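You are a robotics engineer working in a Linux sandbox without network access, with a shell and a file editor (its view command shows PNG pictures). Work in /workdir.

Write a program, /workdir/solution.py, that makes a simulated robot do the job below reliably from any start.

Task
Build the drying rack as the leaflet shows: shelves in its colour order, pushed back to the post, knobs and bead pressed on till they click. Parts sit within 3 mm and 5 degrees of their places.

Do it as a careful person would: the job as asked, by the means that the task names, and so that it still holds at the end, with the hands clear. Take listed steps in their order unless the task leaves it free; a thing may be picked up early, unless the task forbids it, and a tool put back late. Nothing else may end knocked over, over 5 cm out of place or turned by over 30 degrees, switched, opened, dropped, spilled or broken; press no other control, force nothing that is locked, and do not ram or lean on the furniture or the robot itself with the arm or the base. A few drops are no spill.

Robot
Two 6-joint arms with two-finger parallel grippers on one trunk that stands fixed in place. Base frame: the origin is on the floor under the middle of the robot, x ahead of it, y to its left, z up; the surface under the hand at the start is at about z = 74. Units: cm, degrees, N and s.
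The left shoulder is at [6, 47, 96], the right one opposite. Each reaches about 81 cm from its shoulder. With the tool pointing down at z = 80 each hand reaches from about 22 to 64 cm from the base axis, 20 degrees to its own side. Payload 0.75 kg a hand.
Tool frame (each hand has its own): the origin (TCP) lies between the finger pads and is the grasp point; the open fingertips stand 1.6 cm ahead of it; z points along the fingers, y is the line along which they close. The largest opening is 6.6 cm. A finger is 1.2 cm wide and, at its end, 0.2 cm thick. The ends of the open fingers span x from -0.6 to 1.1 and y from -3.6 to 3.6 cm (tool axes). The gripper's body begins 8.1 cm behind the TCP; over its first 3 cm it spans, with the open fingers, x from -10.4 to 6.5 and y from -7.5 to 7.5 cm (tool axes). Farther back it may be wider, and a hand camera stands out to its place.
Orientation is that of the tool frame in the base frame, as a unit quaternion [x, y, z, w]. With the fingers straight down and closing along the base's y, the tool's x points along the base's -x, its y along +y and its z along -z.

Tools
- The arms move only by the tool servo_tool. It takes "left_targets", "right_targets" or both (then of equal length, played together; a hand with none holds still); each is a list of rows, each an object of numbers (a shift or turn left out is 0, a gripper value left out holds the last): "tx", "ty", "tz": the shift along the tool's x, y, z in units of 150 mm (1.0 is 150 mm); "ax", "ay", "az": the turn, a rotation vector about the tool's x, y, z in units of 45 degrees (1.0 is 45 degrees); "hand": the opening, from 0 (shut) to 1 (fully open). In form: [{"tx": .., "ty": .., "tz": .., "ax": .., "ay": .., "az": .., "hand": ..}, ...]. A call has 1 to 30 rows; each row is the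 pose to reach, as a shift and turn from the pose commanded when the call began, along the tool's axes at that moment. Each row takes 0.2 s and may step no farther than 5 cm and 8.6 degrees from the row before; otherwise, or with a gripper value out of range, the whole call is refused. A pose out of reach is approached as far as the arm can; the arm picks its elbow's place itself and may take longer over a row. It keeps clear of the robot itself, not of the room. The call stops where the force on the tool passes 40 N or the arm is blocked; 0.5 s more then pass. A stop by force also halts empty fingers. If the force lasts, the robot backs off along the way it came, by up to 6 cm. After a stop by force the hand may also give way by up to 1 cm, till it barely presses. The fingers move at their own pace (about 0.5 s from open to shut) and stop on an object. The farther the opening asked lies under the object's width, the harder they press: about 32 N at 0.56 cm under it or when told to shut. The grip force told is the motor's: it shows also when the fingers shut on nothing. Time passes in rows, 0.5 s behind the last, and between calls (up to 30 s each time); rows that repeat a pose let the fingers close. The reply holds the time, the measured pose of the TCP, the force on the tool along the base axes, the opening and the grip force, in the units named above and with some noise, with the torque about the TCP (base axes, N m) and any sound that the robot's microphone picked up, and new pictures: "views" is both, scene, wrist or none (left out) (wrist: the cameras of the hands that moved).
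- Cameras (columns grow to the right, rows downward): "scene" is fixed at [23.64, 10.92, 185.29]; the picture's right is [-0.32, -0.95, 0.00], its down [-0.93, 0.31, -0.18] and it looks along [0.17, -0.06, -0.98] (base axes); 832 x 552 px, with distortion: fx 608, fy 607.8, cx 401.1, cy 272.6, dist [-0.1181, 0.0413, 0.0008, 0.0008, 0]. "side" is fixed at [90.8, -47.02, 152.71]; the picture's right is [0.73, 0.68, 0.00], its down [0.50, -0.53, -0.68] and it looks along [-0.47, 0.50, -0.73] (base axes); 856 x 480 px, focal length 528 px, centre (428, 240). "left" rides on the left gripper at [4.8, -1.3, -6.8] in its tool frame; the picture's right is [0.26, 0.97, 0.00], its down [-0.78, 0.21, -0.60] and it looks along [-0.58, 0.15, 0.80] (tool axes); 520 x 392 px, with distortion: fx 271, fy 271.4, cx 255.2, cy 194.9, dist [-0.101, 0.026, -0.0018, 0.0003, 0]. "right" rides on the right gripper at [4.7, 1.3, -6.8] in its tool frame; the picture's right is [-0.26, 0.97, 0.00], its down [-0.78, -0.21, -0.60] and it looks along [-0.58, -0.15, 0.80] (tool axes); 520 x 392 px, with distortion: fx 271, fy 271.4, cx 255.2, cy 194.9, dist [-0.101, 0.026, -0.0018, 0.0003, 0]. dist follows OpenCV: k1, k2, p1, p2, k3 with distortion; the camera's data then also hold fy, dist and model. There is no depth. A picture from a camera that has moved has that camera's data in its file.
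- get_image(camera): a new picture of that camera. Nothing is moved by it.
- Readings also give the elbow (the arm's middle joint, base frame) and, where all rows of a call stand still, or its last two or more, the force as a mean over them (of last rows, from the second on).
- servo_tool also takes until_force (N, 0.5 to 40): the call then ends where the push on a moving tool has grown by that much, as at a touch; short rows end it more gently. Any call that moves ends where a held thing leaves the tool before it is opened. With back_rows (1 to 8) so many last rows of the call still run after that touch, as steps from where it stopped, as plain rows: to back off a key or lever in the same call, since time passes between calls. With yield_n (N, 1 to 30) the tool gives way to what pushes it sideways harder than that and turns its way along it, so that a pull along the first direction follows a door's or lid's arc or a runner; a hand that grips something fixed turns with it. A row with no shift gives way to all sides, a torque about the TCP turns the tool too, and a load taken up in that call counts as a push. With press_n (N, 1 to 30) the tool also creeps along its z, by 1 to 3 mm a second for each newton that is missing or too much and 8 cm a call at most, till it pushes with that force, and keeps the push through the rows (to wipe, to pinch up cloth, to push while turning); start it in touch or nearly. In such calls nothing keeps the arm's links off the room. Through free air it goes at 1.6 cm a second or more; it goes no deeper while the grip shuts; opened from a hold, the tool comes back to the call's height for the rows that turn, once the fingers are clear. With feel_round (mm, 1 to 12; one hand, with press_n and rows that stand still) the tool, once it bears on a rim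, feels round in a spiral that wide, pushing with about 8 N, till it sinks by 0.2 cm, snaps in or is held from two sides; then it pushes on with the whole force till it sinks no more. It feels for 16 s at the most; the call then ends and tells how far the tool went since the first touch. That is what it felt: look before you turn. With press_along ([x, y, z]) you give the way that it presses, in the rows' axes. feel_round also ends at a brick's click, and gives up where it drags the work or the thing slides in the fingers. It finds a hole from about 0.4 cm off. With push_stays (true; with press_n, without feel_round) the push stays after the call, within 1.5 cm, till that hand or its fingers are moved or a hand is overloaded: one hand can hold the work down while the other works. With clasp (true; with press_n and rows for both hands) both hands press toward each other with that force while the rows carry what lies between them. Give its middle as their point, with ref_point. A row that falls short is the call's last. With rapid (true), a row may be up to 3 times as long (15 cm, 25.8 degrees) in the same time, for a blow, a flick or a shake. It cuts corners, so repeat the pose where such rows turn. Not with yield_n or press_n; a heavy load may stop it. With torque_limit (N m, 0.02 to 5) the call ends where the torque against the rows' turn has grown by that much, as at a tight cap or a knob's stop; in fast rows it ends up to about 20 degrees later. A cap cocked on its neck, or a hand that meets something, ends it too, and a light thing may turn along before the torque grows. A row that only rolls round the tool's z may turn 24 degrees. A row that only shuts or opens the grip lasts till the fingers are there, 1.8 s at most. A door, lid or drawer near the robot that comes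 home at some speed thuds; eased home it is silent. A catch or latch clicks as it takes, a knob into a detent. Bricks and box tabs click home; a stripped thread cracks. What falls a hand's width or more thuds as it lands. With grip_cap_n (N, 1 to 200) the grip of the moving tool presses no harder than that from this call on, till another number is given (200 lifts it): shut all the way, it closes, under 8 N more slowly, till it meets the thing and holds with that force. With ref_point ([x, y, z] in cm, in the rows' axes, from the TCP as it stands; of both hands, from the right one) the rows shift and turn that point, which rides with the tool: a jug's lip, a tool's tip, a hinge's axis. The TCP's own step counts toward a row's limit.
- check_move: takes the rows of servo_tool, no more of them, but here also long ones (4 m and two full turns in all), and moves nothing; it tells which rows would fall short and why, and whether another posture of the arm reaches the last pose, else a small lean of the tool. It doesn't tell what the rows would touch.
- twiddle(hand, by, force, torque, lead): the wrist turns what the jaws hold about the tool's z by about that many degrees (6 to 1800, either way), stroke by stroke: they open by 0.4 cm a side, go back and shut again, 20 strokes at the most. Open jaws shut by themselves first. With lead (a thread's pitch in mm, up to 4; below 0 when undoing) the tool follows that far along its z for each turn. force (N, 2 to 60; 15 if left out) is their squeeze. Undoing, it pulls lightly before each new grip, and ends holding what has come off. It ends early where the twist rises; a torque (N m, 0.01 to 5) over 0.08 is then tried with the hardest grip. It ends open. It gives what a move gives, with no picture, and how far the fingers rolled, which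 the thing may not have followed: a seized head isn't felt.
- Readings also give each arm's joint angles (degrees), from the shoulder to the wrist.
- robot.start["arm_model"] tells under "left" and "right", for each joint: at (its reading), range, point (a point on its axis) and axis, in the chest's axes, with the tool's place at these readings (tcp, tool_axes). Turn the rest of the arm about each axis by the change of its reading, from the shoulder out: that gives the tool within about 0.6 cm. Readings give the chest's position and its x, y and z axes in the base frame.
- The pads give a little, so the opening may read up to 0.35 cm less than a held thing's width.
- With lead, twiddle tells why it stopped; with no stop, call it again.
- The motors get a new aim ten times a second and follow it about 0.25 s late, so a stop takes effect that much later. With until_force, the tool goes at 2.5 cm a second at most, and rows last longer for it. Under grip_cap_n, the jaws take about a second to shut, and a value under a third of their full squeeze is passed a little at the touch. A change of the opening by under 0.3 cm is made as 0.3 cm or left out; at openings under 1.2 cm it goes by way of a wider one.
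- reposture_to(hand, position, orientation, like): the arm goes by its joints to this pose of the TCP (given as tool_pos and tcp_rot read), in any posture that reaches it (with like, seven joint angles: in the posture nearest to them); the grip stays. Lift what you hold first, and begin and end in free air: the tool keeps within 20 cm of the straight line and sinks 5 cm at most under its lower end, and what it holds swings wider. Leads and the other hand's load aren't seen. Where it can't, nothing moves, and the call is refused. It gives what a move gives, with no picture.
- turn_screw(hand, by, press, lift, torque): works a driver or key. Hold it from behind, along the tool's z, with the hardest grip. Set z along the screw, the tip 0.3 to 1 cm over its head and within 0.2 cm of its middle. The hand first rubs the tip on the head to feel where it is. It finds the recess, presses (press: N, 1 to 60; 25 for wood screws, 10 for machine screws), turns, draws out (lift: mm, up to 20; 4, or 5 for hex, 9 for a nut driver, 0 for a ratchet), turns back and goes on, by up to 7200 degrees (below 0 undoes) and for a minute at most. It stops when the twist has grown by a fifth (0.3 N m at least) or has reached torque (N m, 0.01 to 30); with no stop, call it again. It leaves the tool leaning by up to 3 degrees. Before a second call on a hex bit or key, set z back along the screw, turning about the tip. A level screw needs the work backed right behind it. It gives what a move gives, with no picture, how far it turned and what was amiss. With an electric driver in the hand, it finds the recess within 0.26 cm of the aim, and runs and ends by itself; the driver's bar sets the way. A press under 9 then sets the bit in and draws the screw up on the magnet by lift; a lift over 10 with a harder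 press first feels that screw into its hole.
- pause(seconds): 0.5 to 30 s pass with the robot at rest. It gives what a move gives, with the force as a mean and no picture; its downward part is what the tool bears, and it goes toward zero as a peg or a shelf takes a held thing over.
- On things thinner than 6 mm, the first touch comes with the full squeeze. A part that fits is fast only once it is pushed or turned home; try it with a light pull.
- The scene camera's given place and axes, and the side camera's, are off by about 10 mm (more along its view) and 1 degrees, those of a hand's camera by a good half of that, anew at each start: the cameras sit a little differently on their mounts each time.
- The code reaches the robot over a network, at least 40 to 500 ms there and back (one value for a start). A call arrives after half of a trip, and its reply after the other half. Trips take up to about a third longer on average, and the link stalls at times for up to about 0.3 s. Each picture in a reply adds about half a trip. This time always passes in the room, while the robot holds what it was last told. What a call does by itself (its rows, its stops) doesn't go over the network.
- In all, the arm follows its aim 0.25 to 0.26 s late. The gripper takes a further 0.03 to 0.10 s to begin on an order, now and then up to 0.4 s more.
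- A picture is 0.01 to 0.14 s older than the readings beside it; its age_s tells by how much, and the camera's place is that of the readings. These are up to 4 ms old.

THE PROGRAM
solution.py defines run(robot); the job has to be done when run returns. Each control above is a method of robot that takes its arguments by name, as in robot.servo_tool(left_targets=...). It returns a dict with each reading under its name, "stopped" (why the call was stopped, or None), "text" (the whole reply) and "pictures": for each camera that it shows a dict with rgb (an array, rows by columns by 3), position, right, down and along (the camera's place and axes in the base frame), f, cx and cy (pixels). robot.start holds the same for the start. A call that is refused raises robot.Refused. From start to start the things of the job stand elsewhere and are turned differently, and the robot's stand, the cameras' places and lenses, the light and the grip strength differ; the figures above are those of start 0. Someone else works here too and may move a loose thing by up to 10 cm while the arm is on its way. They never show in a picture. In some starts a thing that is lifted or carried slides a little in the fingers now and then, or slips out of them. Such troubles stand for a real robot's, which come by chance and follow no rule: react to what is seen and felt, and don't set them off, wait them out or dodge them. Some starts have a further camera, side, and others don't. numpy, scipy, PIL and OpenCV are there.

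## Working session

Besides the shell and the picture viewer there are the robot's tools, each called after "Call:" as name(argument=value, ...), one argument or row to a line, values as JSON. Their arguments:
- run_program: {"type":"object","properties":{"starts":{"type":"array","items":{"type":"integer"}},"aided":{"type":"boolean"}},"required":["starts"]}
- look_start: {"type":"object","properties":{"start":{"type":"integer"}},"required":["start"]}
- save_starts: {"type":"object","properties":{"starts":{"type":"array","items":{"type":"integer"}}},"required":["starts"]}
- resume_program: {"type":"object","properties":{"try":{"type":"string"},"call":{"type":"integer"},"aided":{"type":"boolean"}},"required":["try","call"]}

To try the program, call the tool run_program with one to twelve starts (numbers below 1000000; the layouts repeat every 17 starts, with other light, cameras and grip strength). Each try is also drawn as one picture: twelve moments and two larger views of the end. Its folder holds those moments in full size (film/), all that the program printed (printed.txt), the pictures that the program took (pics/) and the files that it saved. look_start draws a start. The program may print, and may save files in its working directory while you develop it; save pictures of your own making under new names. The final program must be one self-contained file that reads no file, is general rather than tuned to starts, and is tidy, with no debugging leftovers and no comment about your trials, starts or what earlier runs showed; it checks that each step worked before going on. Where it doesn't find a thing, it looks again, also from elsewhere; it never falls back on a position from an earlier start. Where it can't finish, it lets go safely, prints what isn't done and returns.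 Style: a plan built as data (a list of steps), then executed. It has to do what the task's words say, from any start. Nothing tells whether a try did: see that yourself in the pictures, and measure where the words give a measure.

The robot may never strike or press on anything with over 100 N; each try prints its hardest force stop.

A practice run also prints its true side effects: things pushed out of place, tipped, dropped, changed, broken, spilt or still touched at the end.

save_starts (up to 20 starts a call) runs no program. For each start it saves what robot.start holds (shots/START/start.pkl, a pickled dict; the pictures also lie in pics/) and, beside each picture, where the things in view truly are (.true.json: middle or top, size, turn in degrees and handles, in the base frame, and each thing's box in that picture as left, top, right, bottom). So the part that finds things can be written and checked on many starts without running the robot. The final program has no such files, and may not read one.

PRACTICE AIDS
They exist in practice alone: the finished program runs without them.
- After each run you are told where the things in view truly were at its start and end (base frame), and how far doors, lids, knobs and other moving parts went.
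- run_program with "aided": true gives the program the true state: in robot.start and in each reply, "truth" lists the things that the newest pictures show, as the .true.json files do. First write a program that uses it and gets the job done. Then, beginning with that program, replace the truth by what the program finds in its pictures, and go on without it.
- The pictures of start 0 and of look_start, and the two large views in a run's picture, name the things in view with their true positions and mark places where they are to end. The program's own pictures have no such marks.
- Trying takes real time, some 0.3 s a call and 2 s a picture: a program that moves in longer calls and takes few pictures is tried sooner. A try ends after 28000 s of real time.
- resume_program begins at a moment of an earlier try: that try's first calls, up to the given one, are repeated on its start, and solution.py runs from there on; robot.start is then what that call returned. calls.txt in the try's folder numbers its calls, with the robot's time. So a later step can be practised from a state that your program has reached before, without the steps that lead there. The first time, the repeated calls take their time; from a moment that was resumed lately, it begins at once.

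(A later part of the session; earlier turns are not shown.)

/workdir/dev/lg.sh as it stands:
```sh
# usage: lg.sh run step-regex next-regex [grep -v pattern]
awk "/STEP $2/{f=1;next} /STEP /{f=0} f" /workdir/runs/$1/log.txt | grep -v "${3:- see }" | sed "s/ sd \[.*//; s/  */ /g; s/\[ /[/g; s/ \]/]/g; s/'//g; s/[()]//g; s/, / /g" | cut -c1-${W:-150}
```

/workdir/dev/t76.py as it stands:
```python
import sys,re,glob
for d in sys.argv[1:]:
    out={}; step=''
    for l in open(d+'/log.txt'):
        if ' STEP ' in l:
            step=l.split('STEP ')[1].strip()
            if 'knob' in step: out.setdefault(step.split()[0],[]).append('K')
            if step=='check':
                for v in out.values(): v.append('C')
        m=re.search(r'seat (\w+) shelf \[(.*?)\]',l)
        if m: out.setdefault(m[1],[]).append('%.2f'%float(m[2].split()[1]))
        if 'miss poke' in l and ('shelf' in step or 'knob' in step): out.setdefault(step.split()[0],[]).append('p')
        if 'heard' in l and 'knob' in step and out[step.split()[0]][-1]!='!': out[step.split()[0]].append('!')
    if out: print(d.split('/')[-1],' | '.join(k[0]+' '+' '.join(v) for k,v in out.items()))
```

Call:
run_program(
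  starts=[117,107,103,106,108,109,110,112,114,116],
)

```text
start 117: the program ran to its end; ended at 1448 s after 874 calls; force stops 0; side effects: none; picture: runs/045_start117/film.png
truly, at the start (base frame, cm): rack base middle [49.6, -3.4, 75.0], turned -90.0 degrees; side panel middle [49.0, 38.1, 85.4], turned -90.0 degrees; side panel middle [49.0, -44.1, 85.4], turned 90.0 degrees; stop post middle [45.5, 14.5, 82.1], turned -90.0 degrees; yoke middle [51.8, -30.0, 76.0], turned -90.0 degrees; handle rod middle [52.1, 22.9, 76.1], turned 0.0 degrees; slatted shelf middle [32.2, 18.7, 75.5], turned -90.0 degrees; slatted shelf middle [32.2, -39.3, 75.5], turned -90.0 degrees; slatted shelf middle [31.0, 40.8, 75.5], turned 169.0 degrees; slatted shelf middle [32.2, -24.7, 75.5], turned -90.0 degrees; end bead middle [45.2, -20.5, 75.7], turned -180.0 degrees; shelf knob middle [46.1, 18.3, 75.5], turned 1.0 degrees; shelf knob middle [34.8, -12.9, 74.9], turned -35.0 degrees; shelf knob middle [58.1, 26.3, 74.9], turned 79.0 degrees; shelf knob middle [45.0, -36.0, 75.5], turned 90.0 degrees; rack board middle [39.0, 26.0, 75.1], turned -90.0 degrees
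truly, at the end (base frame, cm): rack base middle [45.4, -1.7, 75.0], turned -88.0 degrees; side panel middle [44.4, 4.0, 85.1], turned -88.0 degrees; side panel middle [44.8, -7.4, 85.1], turned 92.0 degrees; stop post middle [51.1, -1.5, 81.7], turned -127.0 degrees; yoke middle [44.6, -1.7, 91.5], turned 92.0 degrees; handle rod middle [44.6, -1.6, 94.1], turned -178.0 degrees; slatted shelf middle [42.3, -1.7, 78.1], turned -89.0 degrees; slatted shelf middle [42.3, -1.8, 81.6], turned -88.0 degrees; slatted shelf middle [42.5, -1.7, 85.1], turned -89.0 degrees; slatted shelf middle [42.4, -1.7, 88.6], turned -88.0 degrees; end bead middle [44.9, -9.8, 94.1], turned -178.0 degrees; shelf knob middle [35.8, -1.8, 79.0], turned 149.0 degrees; shelf knob middle [35.7, -2.0, 82.5], turned -140.0 degrees; shelf knob middle [36.0, -1.8, 86.0], turned 153.0 degrees; shelf knob middle [35.9, -1.9, 89.5], turned -20.0 degrees; rack board middle [39.1, 26.0, 75.1], turned -90.0 degrees
fit the yoke: the move was hindered: stopped in row 18 (right hand): the held thing left the tool; the commanded pose is now the measured one
press the bead on: the bead is not between the fingers as it should be

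start 107: the program ran to its end; ended at 1518 s after 975 calls; force stops 0; side effects: none; picture: runs/045_start107/film.png
truly, at the start (base frame, cm): rack base middle [46.0, -8.6, 75.0], turned -116.0 degrees; side panel middle [53.6, 32.9, 85.4], turned -88.0 degrees; side panel middle [54.0, -49.1, 85.4], turned 90.0 degrees; stop post middle [50.8, 9.2, 82.1], turned -88.0 degrees; yoke middle [56.8, -35.0, 76.0], turned -90.0 degrees; handle rod middle [57.1, 17.8, 76.1], turned 2.0 degrees; slatted shelf middle [37.4, 13.1, 75.5], turned -88.0 degrees; slatted shelf middle [40.1, -48.3, 75.5], turned -176.0 degrees; slatted shelf middle [37.3, 31.8, 75.5], turned -95.0 degrees; slatted shelf middle [37.2, -29.7, 75.5], turned -90.0 degrees; end bead middle [50.2, -25.5, 75.7], turned -180.0 degrees; shelf knob middle [51.5, 26.5, 75.5], turned 163.0 degrees; shelf knob middle [55.0, -22.8, 75.5], turned -125.0 degrees; shelf knob middle [67.2, 24.3, 74.9], turned -119.0 degrees; rack board middle [44.0, -37.0, 75.1], turned -90.0 degrees; rack board middle [43.9, 20.5, 75.1], turned -88.0 degrees
truly, at the end (base frame, cm): rack base middle [44.9, -10.6, 75.0], turned -98.0 degrees; side panel middle [44.9, -4.8, 85.1], turned -98.0 degrees; side panel middle [43.4, -16.1, 85.1], turned 82.0 degrees; stop post middle [50.6, -11.3, 81.7], turned 4.0 degrees; yoke middle [44.1, -10.4, 91.4], turned 82.0 degrees; handle rod middle [44.1, -10.2, 94.1], turned -7.0 degrees; slatted shelf middle [42.0, -10.2, 78.1], turned -98.0 degrees; slatted shelf middle [41.9, -10.2, 81.6], turned -98.0 degrees; slatted shelf middle [41.9, -10.1, 85.1], turned -98.0 degrees; slatted shelf middle [42.0, -10.1, 88.6], turned -98.0 degrees; end bead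 middle [43.1, -18.4, 94.1], turned 173.0 degrees; shelf knob middle [35.5, -9.3, 79.0], turned -105.0 degrees; shelf knob middle [35.5, -9.3, 82.5], turned 91.0 degrees; shelf knob middle [35.5, -9.3, 86.0], turned -151.0 degrees; shelf knob middle [35.5, -9.1, 89.5], turned -112.0 degrees
slide shelf 4 in: the base is not where it was
slide shelf 4 in: the base is not where it was

start 103: the program ran to its end; ended at 1234 s after 917 calls; force stops 0; side effects: none; picture: runs/045_start103/film.png
truly, at the start (base frame, cm): rack base middle [48.2, 3.7, 75.0], turned 75.0 degrees; side panel middle [49.0, 43.1, 85.4], turned -90.0 degrees; side panel middle [49.0, -39.1, 85.4], turned 90.0 degrees; stop post middle [45.5, 19.5, 82.1], turned -90.0 degrees; yoke middle [51.8, -25.0, 76.0], turned -90.0 degrees; handle rod middle [52.1, 27.9, 76.1], turned 0.0 degrees; slatted shelf middle [32.2, 23.7, 75.5], turned -90.0 degrees; slatted shelf middle [32.2, -34.3, 75.5], turned -90.0 degrees; slatted shelf middle [32.2, 38.3, 75.5], turned -90.0 degrees; slatted shelf middle [32.2, -19.7, 75.5], turned -90.0 degrees; end bead middle [45.1, -15.5, 75.7], turned -180.0 degrees; shelf knob middle [47.4, 39.1, 75.5], turned 27.0 degrees; shelf knob middle [35.4, -8.8, 74.9], turned 170.0 degrees; shelf knob middle [56.5, 22.7, 75.2], turned -134.0 degrees; shelf knob middle [35.9, -44.3, 74.9], turned 0.0 degrees; rack board middle [39.0, 31.0, 75.1], turned -90.0 degrees
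truly, at the end (base frame, cm): rack base middle [45.2, 5.1, 75.0], turned -91.0 degrees; side panel middle [44.6, 10.8, 85.1], turned -91.0 degrees; side panel middle [44.4, -0.6, 85.1], turned 89.0 degrees; stop post middle [50.9, 5.0, 81.7], turned -132.0 degrees; yoke middle [44.5, 5.1, 91.4], turned -91.0 degrees; handle rod middle [44.4, 5.3, 94.1], turned -1.0 degrees; slatted shelf middle [42.2, 5.2, 78.1], turned -91.0 degrees; slatted shelf middle [42.1, 5.2, 81.6], turned -91.0 degrees; slatted shelf middle [42.3, 5.2, 85.1], turned -91.0 degrees; slatted shelf middle [42.1, 5.1, 88.6], turned -90.0 degrees; end bead middle [44.3, -3.0, 94.1], turned 179.0 degrees; shelf knob middle [35.7, 5.3, 79.0], turned -149.0 degrees; shelf knob middle [35.6, 5.3, 82.5], turned 46.0 degrees; shelf knob middle [35.8, 5.3, 86.0], turned -174.0 degrees; shelf knob middle [35.6, 5.1, 89.5], turned 175.0 degrees; rack board middle [39.0, -27.0, 75.1], turned -90.0 degrees
slide shelf 1 in: the move was hindered: stopped in row 6 (left hand): the held thing left the tool; the commanded pose is now the measured one

start 106: the program ran to its end; ended at 1492 s after 1014 calls; force stops 0; side effects: none; picture: runs/045_start106/film.png
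truly, at the start (base frame, cm): rack base middle [40.5, 7.5, 75.0], turned 22.0 degrees; side panel middle [49.0, 48.1, 85.4], turned -90.0 degrees; side panel middle [49.0, -34.1, 85.4], turned 90.0 degrees; stop post middle [45.5, 24.5, 82.1], turned -90.0 degrees; yoke middle [51.8, -20.0, 76.0], turned -90.0 degrees; handle rod middle [52.1, 32.9, 76.1], turned 0.0 degrees; slatted shelf middle [32.2, 28.7, 75.5], turned -90.0 degrees; slatted shelf middle [34.0, -40.3, 75.4], turned -23.0 degrees; slatted shelf middle [29.5, 52.5, 75.5], turned 176.0 degrees; slatted shelf middle [28.5, -13.2, 75.5], turned -4.0 degrees; end bead middle [45.1, -10.5, 75.7], turned -180.0 degrees; shelf knob middle [63.3, 38.9, 74.9], turned 38.0 degrees; shelf knob middle [37.7, -19.1, 75.5], turned 104.0 degrees; shelf knob middle [68.9, 32.5, 74.9], turned 83.0 degrees; shelf knob middle [31.0, -28.2, 75.5], turned 166.0 degrees; rack board middle [39.0, 36.0, 75.1], turned -90.0 degrees
truly, at the end (base frame, cm): rack base middle [44.7, 5.1, 75.0], turned -92.0 degrees; side panel middle [44.2, 10.8, 85.1], turned -92.0 degrees; side panel middle [43.7, -0.6, 85.1], turned 88.0 degrees; stop post middle [50.4, 4.8, 81.7], turned -151.0 degrees; yoke middle [43.9, 5.1, 91.4], turned -92.0 degrees; handle rod middle [44.0, 5.2, 94.1], turned -2.0 degrees; slatted shelf middle [41.6, 5.2, 78.1], turned -93.0 degrees; slatted shelf middle [41.8, 5.2, 81.6], turned -91.0 degrees; slatted shelf middle [41.8, 5.2, 85.1], turned -91.0 degrees; slatted shelf middle [41.9, 5.2, 88.6], turned -92.0 degrees; end bead middle [43.7, -3.0, 94.1], turned -3.0 degrees; shelf knob middle [35.1, 5.6, 79.0], turned 77.0 degrees; shelf knob middle [35.3, 5.3, 82.5], turned -127.0 degrees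; shelf knob middle [35.3, 5.3, 86.0], turned 152.0 degrees; shelf knob middle [35.3, 5.3, 89.5], turned 73.0 degrees; rack board middle [38.9, -22.0, 75.1], turned -90.0 degrees
press knob 3 on: the yellow knob is not where it was

start 108: the program ran to its end; ended at 1267 s after 801 calls; force stops 0; side effects: none; picture: runs/045_start108/film.png
truly, at the start (base frame, cm): rack base middle [49.5, -9.5, 75.0], turned 179.0 degrees; side panel middle [54.0, 33.1, 85.4], turned -90.0 degrees; side panel middle [54.0, -49.1, 85.4], turned 90.0 degrees; stop post middle [50.5, 9.5, 82.1], turned -90.0 degrees; yoke middle [56.8, -35.0, 76.0], turned -90.0 degrees; handle rod middle [57.1, 17.9, 76.1], turned 0.0 degrees; slatted shelf middle [34.4, 12.6, 75.5], turned -171.0 degrees; slatted shelf middle [39.9, -53.1, 75.5], turned 176.0 degrees; slatted shelf middle [37.0, 34.0, 75.5], turned -166.0 degrees; slatted shelf middle [37.2, -29.7, 75.5], turned -90.0 degrees; end bead middle [50.2, -25.5, 75.7], turned -180.0 degrees; shelf knob middle [53.1, 21.9, 75.5], turned -84.0 degrees; shelf knob middle [34.6, -17.9, 74.9], turned 59.0 degrees; shelf knob middle [61.6, 18.5, 75.2], turned -117.0 degrees; shelf knob middle [48.4, -37.0, 75.5], turned 33.0 degrees; rack board middle [44.0, 21.0, 75.1], turned -90.0 degrees
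truly, at the end (base frame, cm): rack base middle [46.8, -4.6, 75.0], turned -89.0 degrees; side panel middle [45.9, 1.1, 85.1], turned -89.0 degrees; side panel middle [46.1, -10.3, 85.2], turned 91.0 degrees; stop post middle [52.5, -4.5, 81.7], turned -134.0 degrees; yoke middle [46.0, -4.6, 91.4], turned 91.0 degrees; handle rod middle [46.0, -4.4, 94.1], turned -179.0 degrees; slatted shelf middle [43.7, -4.7, 78.2], turned -89.0 degrees; slatted shelf middle [43.9, -4.7, 81.7], turned -88.0 degrees; slatted shelf middle [43.8, -4.7, 85.2], turned -88.0 degrees; slatted shelf middle [43.9, -4.7, 88.7], turned -88.0 degrees; end bead middle [46.1, -12.7, 94.1], turned -179.0 degrees; shelf knob middle [37.1, -4.8, 79.0], turned -142.0 degrees; shelf knob middle [37.4, -4.9, 82.5], turned -37.0 degrees; shelf knob middle [37.3, -4.9, 86.0], turned -136.0 degrees; shelf knob middle [37.4, -5.0, 89.5], turned 121.0 degrees

start 109: the program ran to its end; ended at 1608 s after 1113 calls; force stops 0; side effects: none; picture: runs/045_start109/film.png
truly, at the start (base frame, cm): rack base middle [54.6, -2.6, 75.0], turned -92.0 degrees; side panel middle [54.6, 39.6, 85.4], turned -88.0 degrees; side panel middle [54.0, -44.1, 85.4], turned 90.0 degrees; stop post middle [52.0, 15.9, 82.1], turned -88.0 degrees; yoke middle [56.8, -30.0, 76.0], turned -90.0 degrees; handle rod middle [58.2, 24.5, 76.1], turned 2.0 degrees; slatted shelf middle [35.2, 14.3, 75.5], turned -3.0 degrees; slatted shelf middle [38.8, -42.9, 75.5], turned -157.0 degrees; slatted shelf middle [38.6, 34.7, 75.5], turned 148.0 degrees; slatted shelf middle [37.2, -24.7, 75.5], turned -90.0 degrees; end bead middle [50.2, -20.5, 75.7], turned -180.0 degrees; shelf knob middle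 [52.6, 27.7, 75.5], turned -98.0 degrees; shelf knob middle [50.3, -15.9, 75.2], turned -6.0 degrees; shelf knob middle [58.6, 36.2, 75.5], turned -66.0 degrees; shelf knob middle [50.0, -36.0, 75.5], turned 90.0 degrees; rack board middle [44.0, -32.0, 75.1], turned -90.0 degrees
truly, at the end (base frame, cm): rack base middle [48.3, 0.5, 75.0], turned -91.0 degrees; side panel middle [47.6, 6.2, 85.1], turned -91.0 degrees; side panel middle [47.5, -5.2, 85.1], turned 89.0 degrees; stop post middle [54.1, 0.5, 81.7], turned -125.0 degrees; yoke middle [47.6, 0.5, 91.4], turned -91.0 degrees; handle rod middle [47.6, 0.7, 94.1], turned 179.0 degrees; slatted shelf middle [45.4, 0.6, 78.1], turned -92.0 degrees; slatted shelf middle [45.4, 0.6, 81.6], turned -92.0 degrees; slatted shelf middle [45.5, 0.6, 85.1], turned -91.0 degrees; slatted shelf middle [45.3, 0.5, 88.6], turned -92.0 degrees; end bead middle [47.5, -7.5, 94.1], turned 180.0 degrees; shelf knob middle [38.9, 0.7, 79.0], turned 109.0 degrees; shelf knob middle [38.9, 0.8, 82.5], turned -108.0 degrees; shelf knob middle [39.0, 0.8, 86.0], turned -150.0 degrees; shelf knob middle [38.8, 0.7, 89.5], turned 175.0 degrees
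fit the post: the post has turned in the fingers
fit the post: the post has turned in the fingers
press knob 4 on: the red knob has not clicked

start 110: the program ran to its end; ended at 1141 s after 850 calls; force stops 0; side effects: none; picture: runs/045_start110/film.png
truly, at the start (base frame, cm): rack base middle [47.0, 5.0, 75.0], turned 7.0 degrees; side panel middle [49.0, 48.1, 85.4], turned -90.0 degrees; side panel middle [49.0, -34.1, 85.4], turned 90.0 degrees; stop post middle [45.5, 24.5, 82.1], turned -90.0 degrees; yoke middle [51.8, -20.0, 76.0], turned -90.0 degrees; handle rod middle [52.1, 32.9, 76.1], turned 0.0 degrees; slatted shelf middle [32.2, 28.7, 75.5], turned -90.0 degrees; slatted shelf middle [32.2, -29.3, 75.5], turned -90.0 degrees; slatted shelf middle [32.2, 43.3, 75.5], turned -90.0 degrees; slatted shelf middle [32.2, -14.7, 75.5], turned -90.0 degrees; end bead middle [45.1, -10.5, 75.7], turned -180.0 degrees; shelf knob middle [56.4, 37.0, 75.2], turned 108.0 degrees; shelf knob middle [45.0, -18.0, 75.5], turned 90.0 degrees; shelf knob middle [71.3, 35.4, 74.9], turned -176.0 degrees; shelf knob middle [43.5, -21.9, 75.5], turned 147.0 degrees; rack board middle [39.0, -22.0, 75.1], turned -90.0 degrees
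truly, at the end (base frame, cm): rack base middle [45.0, 4.3, 75.0], turned -91.0 degrees; side panel middle [44.4, 10.0, 85.1], turned -92.0 degrees; side panel middle [44.1, -1.4, 85.1], turned 89.0 degrees; stop post middle [50.8, 4.2, 81.7], turned -46.0 degrees; yoke middle [44.2, 4.3, 91.4], turned -91.0 degrees; handle rod middle [44.2, 4.5, 94.1], turned -1.0 degrees; slatted shelf middle [42.0, 4.4, 78.1], turned -93.0 degrees; slatted shelf middle [42.1, 4.4, 81.6], turned -91.0 degrees; slatted shelf middle [42.2, 4.3, 85.1], turned -90.0 degrees; slatted shelf middle [42.0, 4.3, 88.6], turned -90.0 degrees; end bead middle [44.1, -3.7, 94.1], turned 179.0 degrees; shelf knob middle [35.5, 4.7, 79.0], turned 99.0 degrees; shelf knob middle [35.6, 4.5, 82.5], turned 2.0 degrees; shelf knob middle [35.7, 4.4, 86.0], turned -116.0 degrees; shelf knob middle [35.5, 4.4, 89.5], turned -74.0 degrees; rack board middle [39.0, -22.0, 75.1], turned -90.0 degrees
set the base straight: the base is not where it was

start 112: the program ran to its end; ended at 1067 s after 855 calls; force stops 0; side effects: none; picture: runs/045_start112/film.png
truly, at the start (base frame, cm): rack base middle [52.6, -4.9, 75.0], turned 10.0 degrees; side panel middle [54.0, 38.1, 85.4], turned -90.0 degrees; side panel middle [54.0, -44.1, 85.4], turned 90.0 degrees; stop post middle [50.5, 14.5, 82.1], turned -90.0 degrees; yoke middle [56.8, -30.0, 76.0], turned -90.0 degrees; handle rod middle [57.1, 22.9, 76.1], turned 0.0 degrees; slatted shelf middle [40.2, 17.4, 75.5], turned -171.0 degrees; slatted shelf middle [37.2, -39.3, 75.5], turned -90.0 degrees; slatted shelf middle [37.2, 33.3, 75.5], turned -90.0 degrees; slatted shelf middle [37.2, -24.7, 75.5], turned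 -90.0 degrees; end bead middle [50.2, -20.5, 75.7], turned -180.0 degrees; shelf knob middle [61.9, 33.8, 74.9], turned 72.0 degrees; shelf knob middle [64.1, -19.3, 74.9], turned 2.0 degrees; shelf knob middle [52.5, 18.4, 75.5], turned 52.0 degrees; shelf knob middle [40.4, -49.7, 74.9], turned 127.0 degrees; rack board middle [44.0, -32.0, 75.1], turned -90.0 degrees
truly, at the end (base frame, cm): rack base middle [46.0, 1.0, 75.0], turned -90.0 degrees; side panel middle [45.2, 6.7, 85.1], turned -90.0 degrees; side panel middle [45.3, -4.7, 85.1], turned 90.0 degrees; stop post middle [51.8, 1.0, 81.7], turned -131.0 degrees; yoke middle [45.3, 1.0, 91.5], turned -90.0 degrees; handle rod middle [45.3, 1.1, 94.1], turned 0.0 degrees; slatted shelf middle [43.1, 0.9, 78.1], turned -90.0 degrees; slatted shelf middle [43.1, 1.0, 81.6], turned -90.0 degrees; slatted shelf middle [43.1, 1.0, 85.1], turned -89.0 degrees; slatted shelf middle [43.0, 1.1, 88.6], turned -90.0 degrees; end bead middle [45.3, -7.1, 94.1], turned -180.0 degrees; shelf knob middle [36.6, 0.9, 79.0], turned 62.0 degrees; shelf knob middle [36.6, 1.0, 82.5], turned 18.0 degrees; shelf knob middle [36.6, 0.9, 86.0], turned 7.0 degrees; shelf knob middle [36.4, 1.0, 89.5], turned -115.0 degrees
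press the bead on: the bead is not where it was

start 114: the program ran to its end; ended at 3827 s after 3202 calls; force stops 0; side effects: none; picture: runs/045_start114/film.png
truly, at the start (base frame, cm): rack base middle [55.7, -1.0, 75.0], turned -92.0 degrees; side panel middle [54.2, 38.0, 85.4], turned -88.0 degrees; side panel middle [53.3, -44.5, 85.4], turned 90.0 degrees; stop post middle [51.4, 14.4, 82.1], turned -88.0 degrees; yoke middle [56.0, -30.4, 76.0], turned -90.0 degrees; handle rod middle [57.7, 22.9, 76.1], turned 2.0 degrees; slatted shelf middle [38.0, 18.2, 75.5], turned -88.0 degrees; slatted shelf middle [36.5, -39.8, 75.5], turned -90.0 degrees; slatted shelf middle [38.4, 36.3, 75.5], turned -148.0 degrees; slatted shelf middle [34.9, -20.5, 75.5], turned 1.0 degrees; end bead middle [49.3, -20.9, 75.7], turned -180.0 degrees; shelf knob middle [59.1, 11.2, 75.5], turned -125.0 degrees; shelf knob middle [43.8, -21.2, 75.5], turned -125.0 degrees; shelf knob middle [75.3, 36.1, 74.9], turned -13.0 degrees; shelf knob middle [49.4, -39.6, 75.5], turned 121.0 degrees; rack board middle [44.6, 25.7, 75.1], turned -88.0 degrees
truly, at the end (base frame, cm): rack base middle [45.4, -0.4, 75.0], turned -89.0 degrees; side panel middle [44.5, 5.3, 85.1], turned -89.0 degrees; side panel middle [44.7, -6.1, 85.1], turned 91.0 degrees; stop post middle [51.1, -0.4, 81.7], turned -130.0 degrees; yoke middle [44.6, -0.4, 91.4], turned -89.0 degrees; handle rod middle [44.6, -0.2, 94.1], turned 1.0 degrees; slatted shelf middle [42.4, -0.5, 78.2], turned -89.0 degrees; slatted shelf middle [42.5, -0.5, 81.7], turned -89.0 degrees; slatted shelf middle [42.5, -0.4, 85.2], turned -90.0 degrees; slatted shelf middle [41.7, -0.4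, 88.6], turned -91.0 degrees; end bead middle [44.7, -8.4, 94.1], turned 1.0 degrees; shelf knob middle [35.9, -0.6, 79.0], turned -55.0 degrees; shelf knob middle [35.9, -0.6, 82.5], turned 70.0 degrees; shelf knob middle [35.9, -0.4, 86.0], turned 2.0 degrees; shelf knob middle [35.1, -0.4, 89.5], turned -139.0 degrees
check the rack up to shelf 2: the blue shelf is not where it was
check the rack up to shelf 2: no hand can push the green shelf
check the rack up to shelf 2: parts do not stay in their places
check the rack up to shelf 2: parts do not stay in their places
check the rack up to shelf 3: the blue shelf is not where it was
check the rack up to shelf 3: the fingers did not get down to the blue shelf
check the rack up to shelf 3: parts do not stay in their places
check the rack up to shelf 3: parts do not stay in their places
check the rack up to shelf 3: no hand can push the yellow shelf
check the rack up to shelf 3: parts do not stay in their places
check the rack up to shelf 4: parts do not stay in their places
check the rack up to shelf 4: the fingers did not get down to the blue shelf
check the rack up to shelf 4: parts do not stay in their places
check the rack up to shelf 4: no hand can push the yellow shelf
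check the rack up to shelf 4: parts do not stay in their places
check the rack up to shelf 4: no hand can push the yellow shelf
check the rack up to shelf 4: parts do not stay in their places
check the rack up to shelf 4: the blue shelf is not where it was
check the rack up to shelf 4: the blue shelf cannot be found
check the rack up to shelf 4: parts do not stay in their places
failed check the rack up to shelf 4

start 116: the program ran to its end; ended at 1313 s after 900 calls; force stops 0; side effects: none; picture: runs/045_start116/film.png
truly, at the start (base frame, cm): rack base middle [45.8, -9.8, 75.0], turned 0.0 degrees; side panel middle [49.0, 33.1, 85.4], turned -90.0 degrees; side panel middle [49.0, -49.1, 85.4], turned 90.0 degrees; stop post middle [45.5, 9.5, 82.1], turned -90.0 degrees; yoke middle [51.8, -35.0, 76.0], turned -90.0 degrees; handle rod middle [52.1, 17.9, 76.1], turned 0.0 degrees; slatted shelf middle [32.2, 13.7, 75.5], turned -90.0 degrees; slatted shelf middle [28.8, -41.7, 75.5], turned 175.0 degrees; slatted shelf middle [34.6, 35.9, 75.6], turned -16.0 degrees; slatted shelf middle [29.1, -18.8, 75.4], turned -179.0 degrees; end bead middle [45.1, -25.5, 75.7], turned -180.0 degrees; shelf knob middle [66.1, 19.4, 74.9], turned 2.0 degrees; shelf knob middle [39.7, -29.3, 75.5], turned 130.0 degrees; shelf knob middle [71.7, 21.1, 74.9], turned 59.0 degrees; shelf knob middle [40.8, -53.1, 74.9], turned -37.0 degrees; rack board middle [39.0, -37.0, 75.1], turned -90.0 degrees
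truly, at the end (base frame, cm): rack base middle [46.5, -5.8, 75.0], turned -111.0 degrees; side panel middle [47.8, -0.2, 85.1], turned -110.0 degrees; side panel middle [43.8, -10.9, 85.1], turned 69.0 degrees; stop post middle [51.9, -7.8, 81.7], turned 14.0 degrees; yoke middle [45.8, -5.5, 91.4], turned 69.0 degrees; handle rod middle [45.9, -5.4, 94.1], turned -20.0 degrees; slatted shelf middle [43.8, -4.8, 78.1], turned -110.0 degrees; slatted shelf middle [43.8, -4.8, 81.6], turned -109.0 degrees; slatted shelf middle [43.8, -4.8, 85.1], turned -111.0 degrees; slatted shelf middle [43.8, -4.8, 88.6], turned -110.0 degrees; end bead middle [43.0, -13.1, 94.1], turned -20.0 degrees; shelf knob middle [37.6, -2.6, 79.0], turned 13.0 degrees; shelf knob middle [37.6, -2.6, 82.5], turned -43.0 degrees; shelf knob middle [37.7, -2.5, 86.0], turned 98.0 degrees; shelf knob middle [37.7, -2.5, 89.5], turned 88.0 degrees; rack board middle [39.0, 21.0, 75.1], turned -90.0 degrees
press the bead on: the bead has not clicked
check the rack up to shelf 3: the fingers did not get down to the yellow shelf
```

```bash
cd /workdir; ls runs/045_start114 | grep -v ck_; cat runs/045_start114/printed.txt | head -5; python dev/summ.py runs/045_*; python dev/t76.py runs/045_*
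```

```text
calls.pkl
calls.txt
film
film.png
log.txt
ov
pics
printed.txt
solution.py
check the rack up to shelf 2: the blue shelf is not where it was
check the rack up to shelf 2: no hand can push the green shelf
check the rack up to shelf 2: parts do not stay in their places
check the rack up to shelf 2: parts do not stay in their places
check the rack up to shelf 3: the blue shelf is not where it was
045_start103 RP@76 110s pe5 w6; bead@298 86s po3 N12 snap; blueS@364 111s gr3 STOP,T:the move was hindered: stopped in row 6 (left hand; greenS@538 72s gr2; redS@767 80s gr2
045_start106 yoke@150 243s pe7 w17; bead@393 111s pe2 w1 po3 N8 snap; blueS@466 81s gr2; yellowK@751 133s po2 N12 T:the yellow knob is not where it was,snap
045_start107 RP@59 84s pe3 w3; post@111 128s pe4 w5; rod@234 151s pe4 w6 po1; bead@344 100s po3 N14 snap; blueS@408 84s gr2; blueK@459 121s pe4 w4 po1 N8 snap; yellowS@657 87s gr2; redS@775 83s T:the base is not where it was; check4@871 124s gr2 po2
045_start108 bead@277 94s po3 N8 snap
045_start109 post@138 282s gr2 pe9 w12 po1 T:the post has turned in the fingers; rod@372 137s pe5 w5 po1; bead@481 95s po3 N16 snap; redK@923 188s gr3 pe2 po2 N10 thud,T:the red knob has not clicked,snap
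045_start110 base@10 87s gr2 T:the base is not where it was; yoke@164 73s w4; rod@226 83s pe2 w3 po1; bead@302 86s po3 N12 snap; blueS@365 78s gr2; greenS@487 80s gr2; redS@715 81s gr2
045_start112 LP@59 66s pe2 w3; rod@212 85s pe3 w2 po1; bead@295 104s po3 N12 T:the bead is not where it was,snap; greenK@511 76s gr2 N8 snap
045_start114 bead@257 85s po3 N14 snap; greenS@425 69s gr2; check2@537 681s gr15 po17 T:the blue shelf is not where it was,T:no hand can push the green shelf,T:parts do not stay in their places; check3@1194 669s gr16 po11 T:the blue shelf is not where it was,T:the fingers did not get down to the blue shelf,T:parts do not stay in their places,T:no hand can push the yellow shelf; check4@1860 1548s gr34 po29 T:parts do not stay in their places,T:the fingers did not get down to the blue shelf,T:no hand can push the yellow shelf,T:the blue shelf is not where it was,T:the blue shelf cannot be found
045_start116 bead@225 267s po9 N16 T:the bead has not clicked,snap; blueS@393 74s gr2; check3@724 62s T:the fingers did not get down to the yellow shelf
045_start117 yoke@158 96s gr2 STOP,T:the move was hindered: stopped in row 18 (right ha; bead@275 155s gr2 w1 po3 N16 T:the bead is not between the fingers as it should b,snap; blueS@365 94s gr2; greenS@483 87s gr2; yellowK@642 143s pe3 w2 po1 N10 snap
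045_start103 b -0.00 K ! 0.07 0.08 -0.22 -0.04 -0.05 -0.02 -0.04 -0.03 -0.06 -0.06 | g -0.15 K ! -0.15 -0.14 -0.15 -0.14 -0.11 -0.15 | y -0.27 p 0.10 K ! -0.32 p 0.18 0.16 0.16 0.28 0.02 | r -0.02 K ! -0.15 -0.15 -0.17
045_start106 b -0.10 K ! -0.30 p -0.14 -0.10 -0.10 -0.11 -0.10 -0.09 -0.11 -0.09 -0.09 | g -0.16 K ! -0.25 p -0.00 0.01 0.03 0.03 0.02 0.07 0.07 | y -0.05 K -0.10 p ! -0.27 p 0.19 0.19 -0.14 0.10 0.09 | r 0.02 K -0.42 p ! -0.88 p 0.07 0.11 0.10
045_start107 b -0.18 K ! -1.62 p 0.05 0.05 0.04 0.04 0.04 0.02 0.03 0.02 0.02 | g -0.38 p -0.06 K ! 0.01 0.03 0.08 0.12 -0.23 0.09 0.15 0.00 | y -0.24 K ! -0.03 -0.01 -0.03 -0.00 0.00 0.01 | r -0.16 K ! -0.18 -0.19 0.01 0.05 0.05 0.05
045_start108 b -0.13 K ! -0.24 -0.24 -0.05 -0.11 -0.16 -0.15 -0.16 -0.15 -0.14 -0.13 | g -0.15 K ! -0.18 -0.21 0.00 0.00 0.01 0.01 0.07 0.08 | y -0.18 K -0.25 p ! -0.61 p -0.02 -0.07 -0.08 -0.01 0.01 | r -0.11 K ! 0.12 0.12 0.12
045_start109 b -0.04 K ! -0.00 0.03 0.01 0.03 0.07 0.04 0.04 0.02 0.02 | g 0.06 K 0.10 p ! -0.07 -0.05 -0.05 -0.01 -0.03 0.04 0.03 0.04 | y 0.03 K ! -0.05 0.01 0.00 0.10 0.09 0.09 | r -0.01 K -0.26 p ! -0.24 ! -0.63 p 0.31 0.24 -0.08 -0.07
045_start110 b -0.03 K ! -0.06 -0.08 -0.08 -0.06 -0.06 -0.05 -0.06 -0.08 | g -0.02 K ! 0.07 0.07 0.05 0.05 0.08 0.06 | y 0.00 K 0.18 p ! 0.13 0.14 0.13 0.17 0.16 | r -0.03 K ! -0.19 -0.21 -0.05 0.02
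045_start112 b -0.13 K ! -0.15 -0.17 -0.03 0.01 0.02 0.02 0.02 0.00 0.00 0.02 0.03 | g -0.02 K ! 0.26 0.22 0.02 0.02 0.12 0.01 0.08 0.07 | y -0.23 K ! 0.03 0.03 0.02 0.09 0.08 | r -0.07 K 0.21 p ! -0.09 -0.08 -0.09
045_start114 b -0.08 K ! -0.32 p 0.03 0.03 0.04 0.20 0.38 0.28 0.42 0.03 0.44 0.39 0.43 0.41 0.43 0.42 0.12 0.94 0.43 0.46 0.51 0.03 0.38 0.47 0.47 0.44 -0.02 0.40 0.40 -0.07 0.49 0.50 -0.12 0.52 0.34 0.28 0.38 0.55 0.58 0.54 -0.10 0.06 0.38 0.59 0.76 0.85 0.69 0.57 0.50 0.72 0.61 0.53 0.60 0.25 0.77 0.42 0.64 0.59 0.67 0.94 0.77 0.43 0.65 0.77 0.80 0.22 0.57 0.64 0.46 0.76 0.79 -0.10 1.00 1.57 0.48 0.66 0.71 | g -0.08 K -0.08 p ! -0.17 -0.15 -0.17 -0.92 -0.51 -0.53 -0.45 0.11 0.06 0.06 -0.55 -0.45 0.09 0.05 -0.57 -0.41 0.10 0.07 -0.49 -0.32 0.14 0.14 -0.50 -0.68 0.16 0.13 -0.07 -0.65 -1.04 0.15 0.13 0.20 0.20 0.21 -0.18 -0.22 0.04 0.01 0.02 0.01 -0.01 0.01 0.01 0.01 -0.01 0.04 0.02 0.02 -0.00 0.01 0.01 0.04 0.03 0.05 0.05 0.04 0.05 0.05 0.05 0.06 0.05 0.04 0.02 0.03 0.05 0.04 0.07 0.05 0.05 0.05 0.05 0.03 0.04 0.04 0.05 0.06 0.04 0.05 0.03 0.05 0.04 0.04 0.03 0.03 0.05 0.06 | y -0.19 K ! -0.14 -0.15 -0.15 -0.14 -0.68 -0.06 -0.05 -0.06 -0.71 0.21 0.24 -0.02 -0.69 0.20 0.29 -0.23 -0.81 -0.40 -0.44 -0.02 0.02 -0.65 0.03 0.00 -0.82 0.15 0.12 0.14 -0.24 0.13 0.07 -0.66 0.11 0.05 -0.58 0.19 0.07 -0.62 -0.62 0.02 -0.03 -0.76 -0.03 -0.17 -0.77 -0.02 -0.13 -0.86 -0.39 -0.41 -0.02 -0.31 0.18 0.12 -0.94 0.30 -0.07 -0.99 -0.62 -0.69 -0.04 -0.09 -0.98 0.12 -0.06 -0.70 0.05 -0.03 -0.78 0.09 -0.01 -1.06 -1.06 0.13 0.08 0.07 0.04 0.07 0.05 | r -0.09 K ! -0.22 -0.26 -0.06 -0.01 0.01 0.00 -0.00 -0.01 0.02 0.00 0.00 -0.00 -0.02 -0.02 -0.02 -0.01 -0.03 -0.01 -0.01 -0.01 -0.01 0.00 -0.03 -0.04 -0.03 -0.03 -0.02 -0.02 -0.02 -0.03 -0.02 -0.03 0.04 -1.00 -0.79 0.32 0.15 -0.83 -0.79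 0.06 0.02
045_start116 b 0.11 K ! -0.38 p 0.10 0.01 0.02 0.01 0.02 0.03 0.02 0.03 | g -0.26 p 0.10 K ! 0.20 0.20 -0.04 0.03 0.03 0.02 0.06 | y 0.09 K ! 0.22 0.24 0.23 -0.00 0.11 | r -0.01 K -0.03 p ! -0.49 p 0.03 0.08
045_start117 b -0.00 K ! -0.03 -0.04 -0.06 -0.03 -0.03 -0.07 -0.07 -0.06 -0.05 | g -0.07 K ! -0.19 -0.17 -0.18 -0.14 -0.15 -0.11 -0.11 | y 0.13 K ! -0.46 p 0.11 0.04 0.04 0.15 0.15 | r -0.05 K ! -0.04 0.06 0.06
```

```bash
cd /workdir; W=135 bash dev/lg.sh 045_start114 check2 XXX | head -90
```

```text
 539 724.8 see left base sup 0.52 n 363 far 25 sur 57 [0. 0.34 0.23 -1.4 -0.3 1.91]
 541 729.2 see right base sup 0.58 n 394 far 25 sur 50 [-0.11 0.46 0.21 -0.94 -0.09 -2.]
 542 729.2 see left base sup 0.53 n 419 far 25 sur 11 [-0.1 0.18 0.21 -0.77 -0.17 0.93]
 542 729.2 see left blue shelf sup 0.58 n 136 far 29 sur 4 [0.06 0.15 0.1 -0.4 -0.41 0.55]
 543 729.2 see right base sup 0.59 n 393 far 25 sur 7 [-0.13 0.15 0.01 -0.53 -0.17 -1.01]
 543 729.2 see right blue shelf sup 0.59 n 125 far 29 sur 5 [-0.03 0. 0.01 0.72 -0.31 -0.76]
 543 729.2 seat blue shelf [0.01 0.2 -0.05 0.37 -0.39 -1.06]
 544 729.2 see left base sup 0.53 n 421 far 25 sur 2 [0.06 0.13 0.09 -0.62 0.01 0.6]
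 544 729.2 see left green shelf sup 0.62 n 342 far 28 sur 1 [0.07 -0.02 0.01 -0.01 0.44 0.12]
 545 729.2 see right base sup 0.59 n 397 far 25 sur 2 [-0.09 0.13 0.01 -0.47 -0.15 -0.82]
 545 729.2 see right green shelf sup 0.59 n 319 far 28 sur 1 [-0.04 0. 0.01 -0.17 -0.18 0.21]
 545 729.2 seat green shelf [0.01 -0.15 -0.04 0.62 0.26 -1.09]
 546 729.2 see left yoke sup 0.75 n 178 far 23 sur 8 [-0.06 -0.02 -0.09 -0.81 -0.49 0.78]
 546 729.2 see left rod sup 0.62 n 110 far 23 sur 1 [0.12 0.02 -0.18 -0.11 -0.08 -0.12]
 547 729.2 see right yoke sup 0.76 n 150 far 23 sur 7 [0.14 0.02 -0. -0.55 -0.24 -0.49]
 547 729.2 see right rod sup 0.91 n 102 far 22 sur 1 [0.07 0.02 0. -0.29 -0.35 0.2]
 547 729.2 seat rod [-0.23 -0.03 -0.06 0.24 0.06 -0.25]
 549 736.0 see left blue shelf sup 0.34 n 58 far 13 sur 4 [0.04 0.04 -0.09 -0.13 0.56 0.47]
 549 736.0 TROUBLE the blue shelf is not where it was
 554 743.4 see scene base sup 0.51 n 448 far 136 sur 6 [0.2 -0.08 0.01 0.04 0.25 -0.15]
 554 743.4 see scene left board sup 0.82 n 215 far 154 sur 2 [0.02 -0.02 0.03 -0.25 0.19 -0.11]
 554 743.4 see scene right board sup 0.86 n 240 far 141 sur 2 [0.05 0. -0.04 -0.09 -0.14 0.11]
 554 743.4 see scene yellow shelf sup 0.78 n 397 far 158 sur 2 [0.04 -0.06 0.09 -0.08 0.09 -0.06]
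 554 743.4 see scene red shelf sup 0.87 n 454 far 141 sur 1 [0.04 -0.03 0.07 0.17 0.19 -0.03]
 557 747.0 spot scene blue shelf [0.36 0.36 0.3] [44.67 -0.61 77.84] 
 557 747.0 see scene blue shelf sup 0.73 n 63 far 143 sur 0 [0.03 0.03 -0.5 0.61 0.2 0.32]
 559 751.3 see left blue shelf sup 0.66 n 549 far 26 sur 56 [-0.14 2.11 -2.25 3.58 0.02 -3.29]
 561 754.2 see left base sup 0.51 n 427 far 26 sur 9 [0.4 0.03 0.16 -0.23 0.4 1.07]
 563 757.1 see right base sup 0.63 n 450 far 26 sur 16 [-0.29 0.15 0.09 -0.37 -0.72 -1.21]
 564 757.1 see left base sup 0.52 n 434 far 26 sur 2 [0.13 -0.01 0.01 -0.07 0.4 0.56]
 564 757.1 see left blue shelf sup 0.61 n 386 far 29 sur 2 [-0.11 -0.05 -0.1 0.62 0.25 -0.14]
 565 757.1 see right base sup 0.63 n 444 far 26 sur 3 [-0.14 -0. -0.03 -0.16 -0.53 -0.71]
 565 757.1 see right blue shelf sup 0.63 n 459 far 29 sur 1 [0.06 0.06 -0.01 0.24 -0.31 0.42]
 565 757.1 seat blue shelf [43.95 0.38 79.55 2.04 -1.71 -90.01]
 566 757.1 see left base sup 0.52 n 433 far 26 sur 1 [0.11 -0.02 0.01 -0.03 0.32 0.48]
 566 757.1 see left green shelf sup 0.60 n 448 far 29 sur 0 [-0. -0. -0. 0.06 0.38 0.23]
 567 757.1 see right base sup 0.64 n 445 far 26 sur 1 [-0.13 0. -0.02 -0.15 -0.45 -0.63]
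 567 757.1 see right green shelf sup 0.62 n 469 far 29 sur 0 [-0.02 0.01 0.01 -0.07 -0.15 0.01]
 567 757.1 seat green shelf [0.01 -0.17 -0.04 0.63 0.37 -0.98]
 568 757.1 see left yoke sup 0.75 n 176 far 24 sur 3 [-0.02 0.04 -0.04 -0.29 0.44 0.6]
 568 757.1 see left rod sup 0.65 n 82 far 23 sur 1 [-0.06 -0.01 -0.08 0.25 0.79 -0.42]
 569 757.1 see right yoke sup 0.75 n 177 far 24 sur 1 [0.02 0.05 0. -0.28 -0.3 -0.27]
 569 757.1 see right rod sup 0.89 n 84 far 24 sur 0 [-0.04 0.04 0.08 -0.2 -0.1 0.15]
 569 757.1 seat rod [-0.22 -0.04 -0.06 0.22 0.05 0.01]
 572 765.0 see left blue shelf sup 0.66 n 468 far 12 sur 1 [0.04 0.03 -0.09 0.22 0.14 0.16]
 576 770.0 miss take [0.07 -0.13 -0.05]
 578 772.5 note grip blue shelf 3.29 for 3.38 force 24.8
 585 783.3 see left rod sup 0.78 n 84 far 15 sur 66 [0.79 0.1 0.18 0.17 -1.49 0.8]
 589 788.9 miss poke [-0.06 -0. -0.05]
 592 792.0 see left yoke sup 0.72 n 166 far 17 sur 43 [0.45 0.01 0.1 0.32 -0.41 -1.23]
 592 792.0 see left rod sup 0.75 n 86 far 15 sur 12 [-0.24 -0.06 0. 0.7 0.03 0.37]
 592 792.0 seat rod [-0.07 0.06 -0.13 0.06 1.17 -1.09]
 594 796.0 see left base sup 0.53 n 463 far 27 sur 15 [0.03 -0.17 0.02 0.63 -0.13 -0.79]
 596 799.0 see right base sup 0.61 n 438 far 26 sur 41 [-0.01 -0.18 -0.04 0.83 0.03 1.02]
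 597 799.0 see left base sup 0.49 n 475 far 27 sur 5 [-0.14 0.07 -0.16 0.3 -0.13 -0.39]
 597 799.0 see left blue shelf sup 0.74 n 306 far 28 sur 9 [-0.03 -0.13 -0.31 0.93 0.13 -1.16]
 598 799.0 see right base sup 0.61 n 450 far 26 sur 7 [0.04 -0.09 -0.03 0.42 0.02 0.3]
 598 799.0 see right blue shelf sup 0.64 n 352 far 28 sur 13 [0.16 -0.19 -0.07 0.23 -1. 0.89]
 598 799.0 seat blue shelf [43.92 0.28 79.5 0.67 -1.09 -90.33]
 599 799.0 see left base sup 0.50 n 478 far 27 sur 1 [-0.04 0.05 -0.15 0.17 0.02 -0.17]
 599 799.0 see left green shelf sup 0.67 n 347 far 27 sur 6 [-0.44 0.31 -0.41 0.48 0.33 -0.78]
 600 799.0 see right base sup 0.64 n 447 far 26 sur 3 [0.02 -0.05 -0.03 0.25 -0.03 0.2]
 600 799.0 see right green shelf sup 0.62 n 433 far 29 sur 3 [0.01 -0.08 -0.07 0.03 -0.84 0.6]
 600 799.0 seat green shelf [0.02 -0.92 -0.05 -0.16 -0. -1.05]
 601 799.0 see left yoke sup 0.65 n 148 far 26 sur 2 [0.01 0.11 -0.03 0. 0.12 0.02]
 601 799.0 see left rod sup 0.69 n 100 far 28 sur 5 [-0.03 0.05 -0.06 0.37 1.99 -0.75]
 602 799.0 see right yoke sup 0.81 n 176 far 24 sur 2 [0.04 -0.05 -0.03 -0.48 -0.08 -0.38]
 602 799.0 see right rod sup 0.84 n 106 far 23 sur 1 [0.05 -0.04 -0.07 0.34 0.19 -0.31]
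 602 799.0 seat rod [-0.11 0.05 -0.09 0.01 -0.03 -0.53]
 605 807.7 see left blue shelf sup 0.79 n 477 far 12 sur 18 [-0.13 0.27 0.16 -0.36 -0.2 -0.23]
 611 814.6 miss take [0.01 -0.01 -0.08]
 612 816.0 note grip blue shelf 3.29 for 3.38 force 24.5
 619 825.4 see left green shelf sup 0.80 n 138 far 10 sur 40 [-0.15 0.51 0.08 -0.44 -0.08 0.29]
 624 832.4 miss poke [0.18 0.01 0.22]
 627 835.5 see left base sup 0.85 n 86 far 19 sur 8 [-0.05 0.2 0.09 0.49 0.59 0.24]
 627 835.5 see left green shelf sup 0.79 n 69 far 9 sur 0 [0.02 0.05 -0.06 -0.27 0.03 0.07]
 627 835.5 seat green shelf [0.01 -0.51 -0.01 -0.74 -0.14 -1.3]
 627 835.5 TROUBLE no hand can push the green shelf
 631 841.4 see left base sup 0.53 n 524 far 27 sur 4 [-0.12 -0.01 -0.12 0.09 -0.2 -0.5]
 633 844.6 see right base sup 0.61 n 410 far 26 sur 8 [0.11 -0.13 -0.02 0.38 0.32 0.7]
 634 844.6 see left base sup 0.52 n 524 far 27 sur 1 [-0.04 0.01 -0.05 -0.04 -0.13 -0.26]
 634 844.6 see left blue shelf sup 0.60 n 473 far 28 sur 8 [0.33 -0.47 -0.27 0.96 -0.69 -0.31]
 635 844.6 see right base sup 0.61 n 420 far 26 sur 2 [0.06 -0.05 0.04 0.31 0.26 0.35]
 635 844.6 see right blue shelf sup 0.57 n 310 far 28 sur 9 [-0.26 0.04 0.01 0.1 -0.2 0.09]
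 635 844.6 seat blue shelf [43.89 0.42 79.49 0.27 -0.25 -89.97]
 636 844.6 see left base sup 0.51 n 540 far 27 sur 0 [-0.04 0.02 0.04 -0.12 -0.14 -0.26]
 636 844.6 see left green shelf sup 0.61 n 424 far 28 sur 1 [-0.05 -0.07 -0. 0.75 -0.06 0.13]
 637 844.6 see right base sup 0.61 n 422 far 26 sur 1 [0.06 -0.05 0.05 0.29 0.29 0.33]
 637 844.6 see right green shelf sup 0.59 n 348 far 28 sur 0 [-0. -0.02 -0.02 0.08 -0.1 0.01]
 637 844.6 seat green shelf [-0.02 -0.53 -0.09 -0.76 0.19 -0.93]
```

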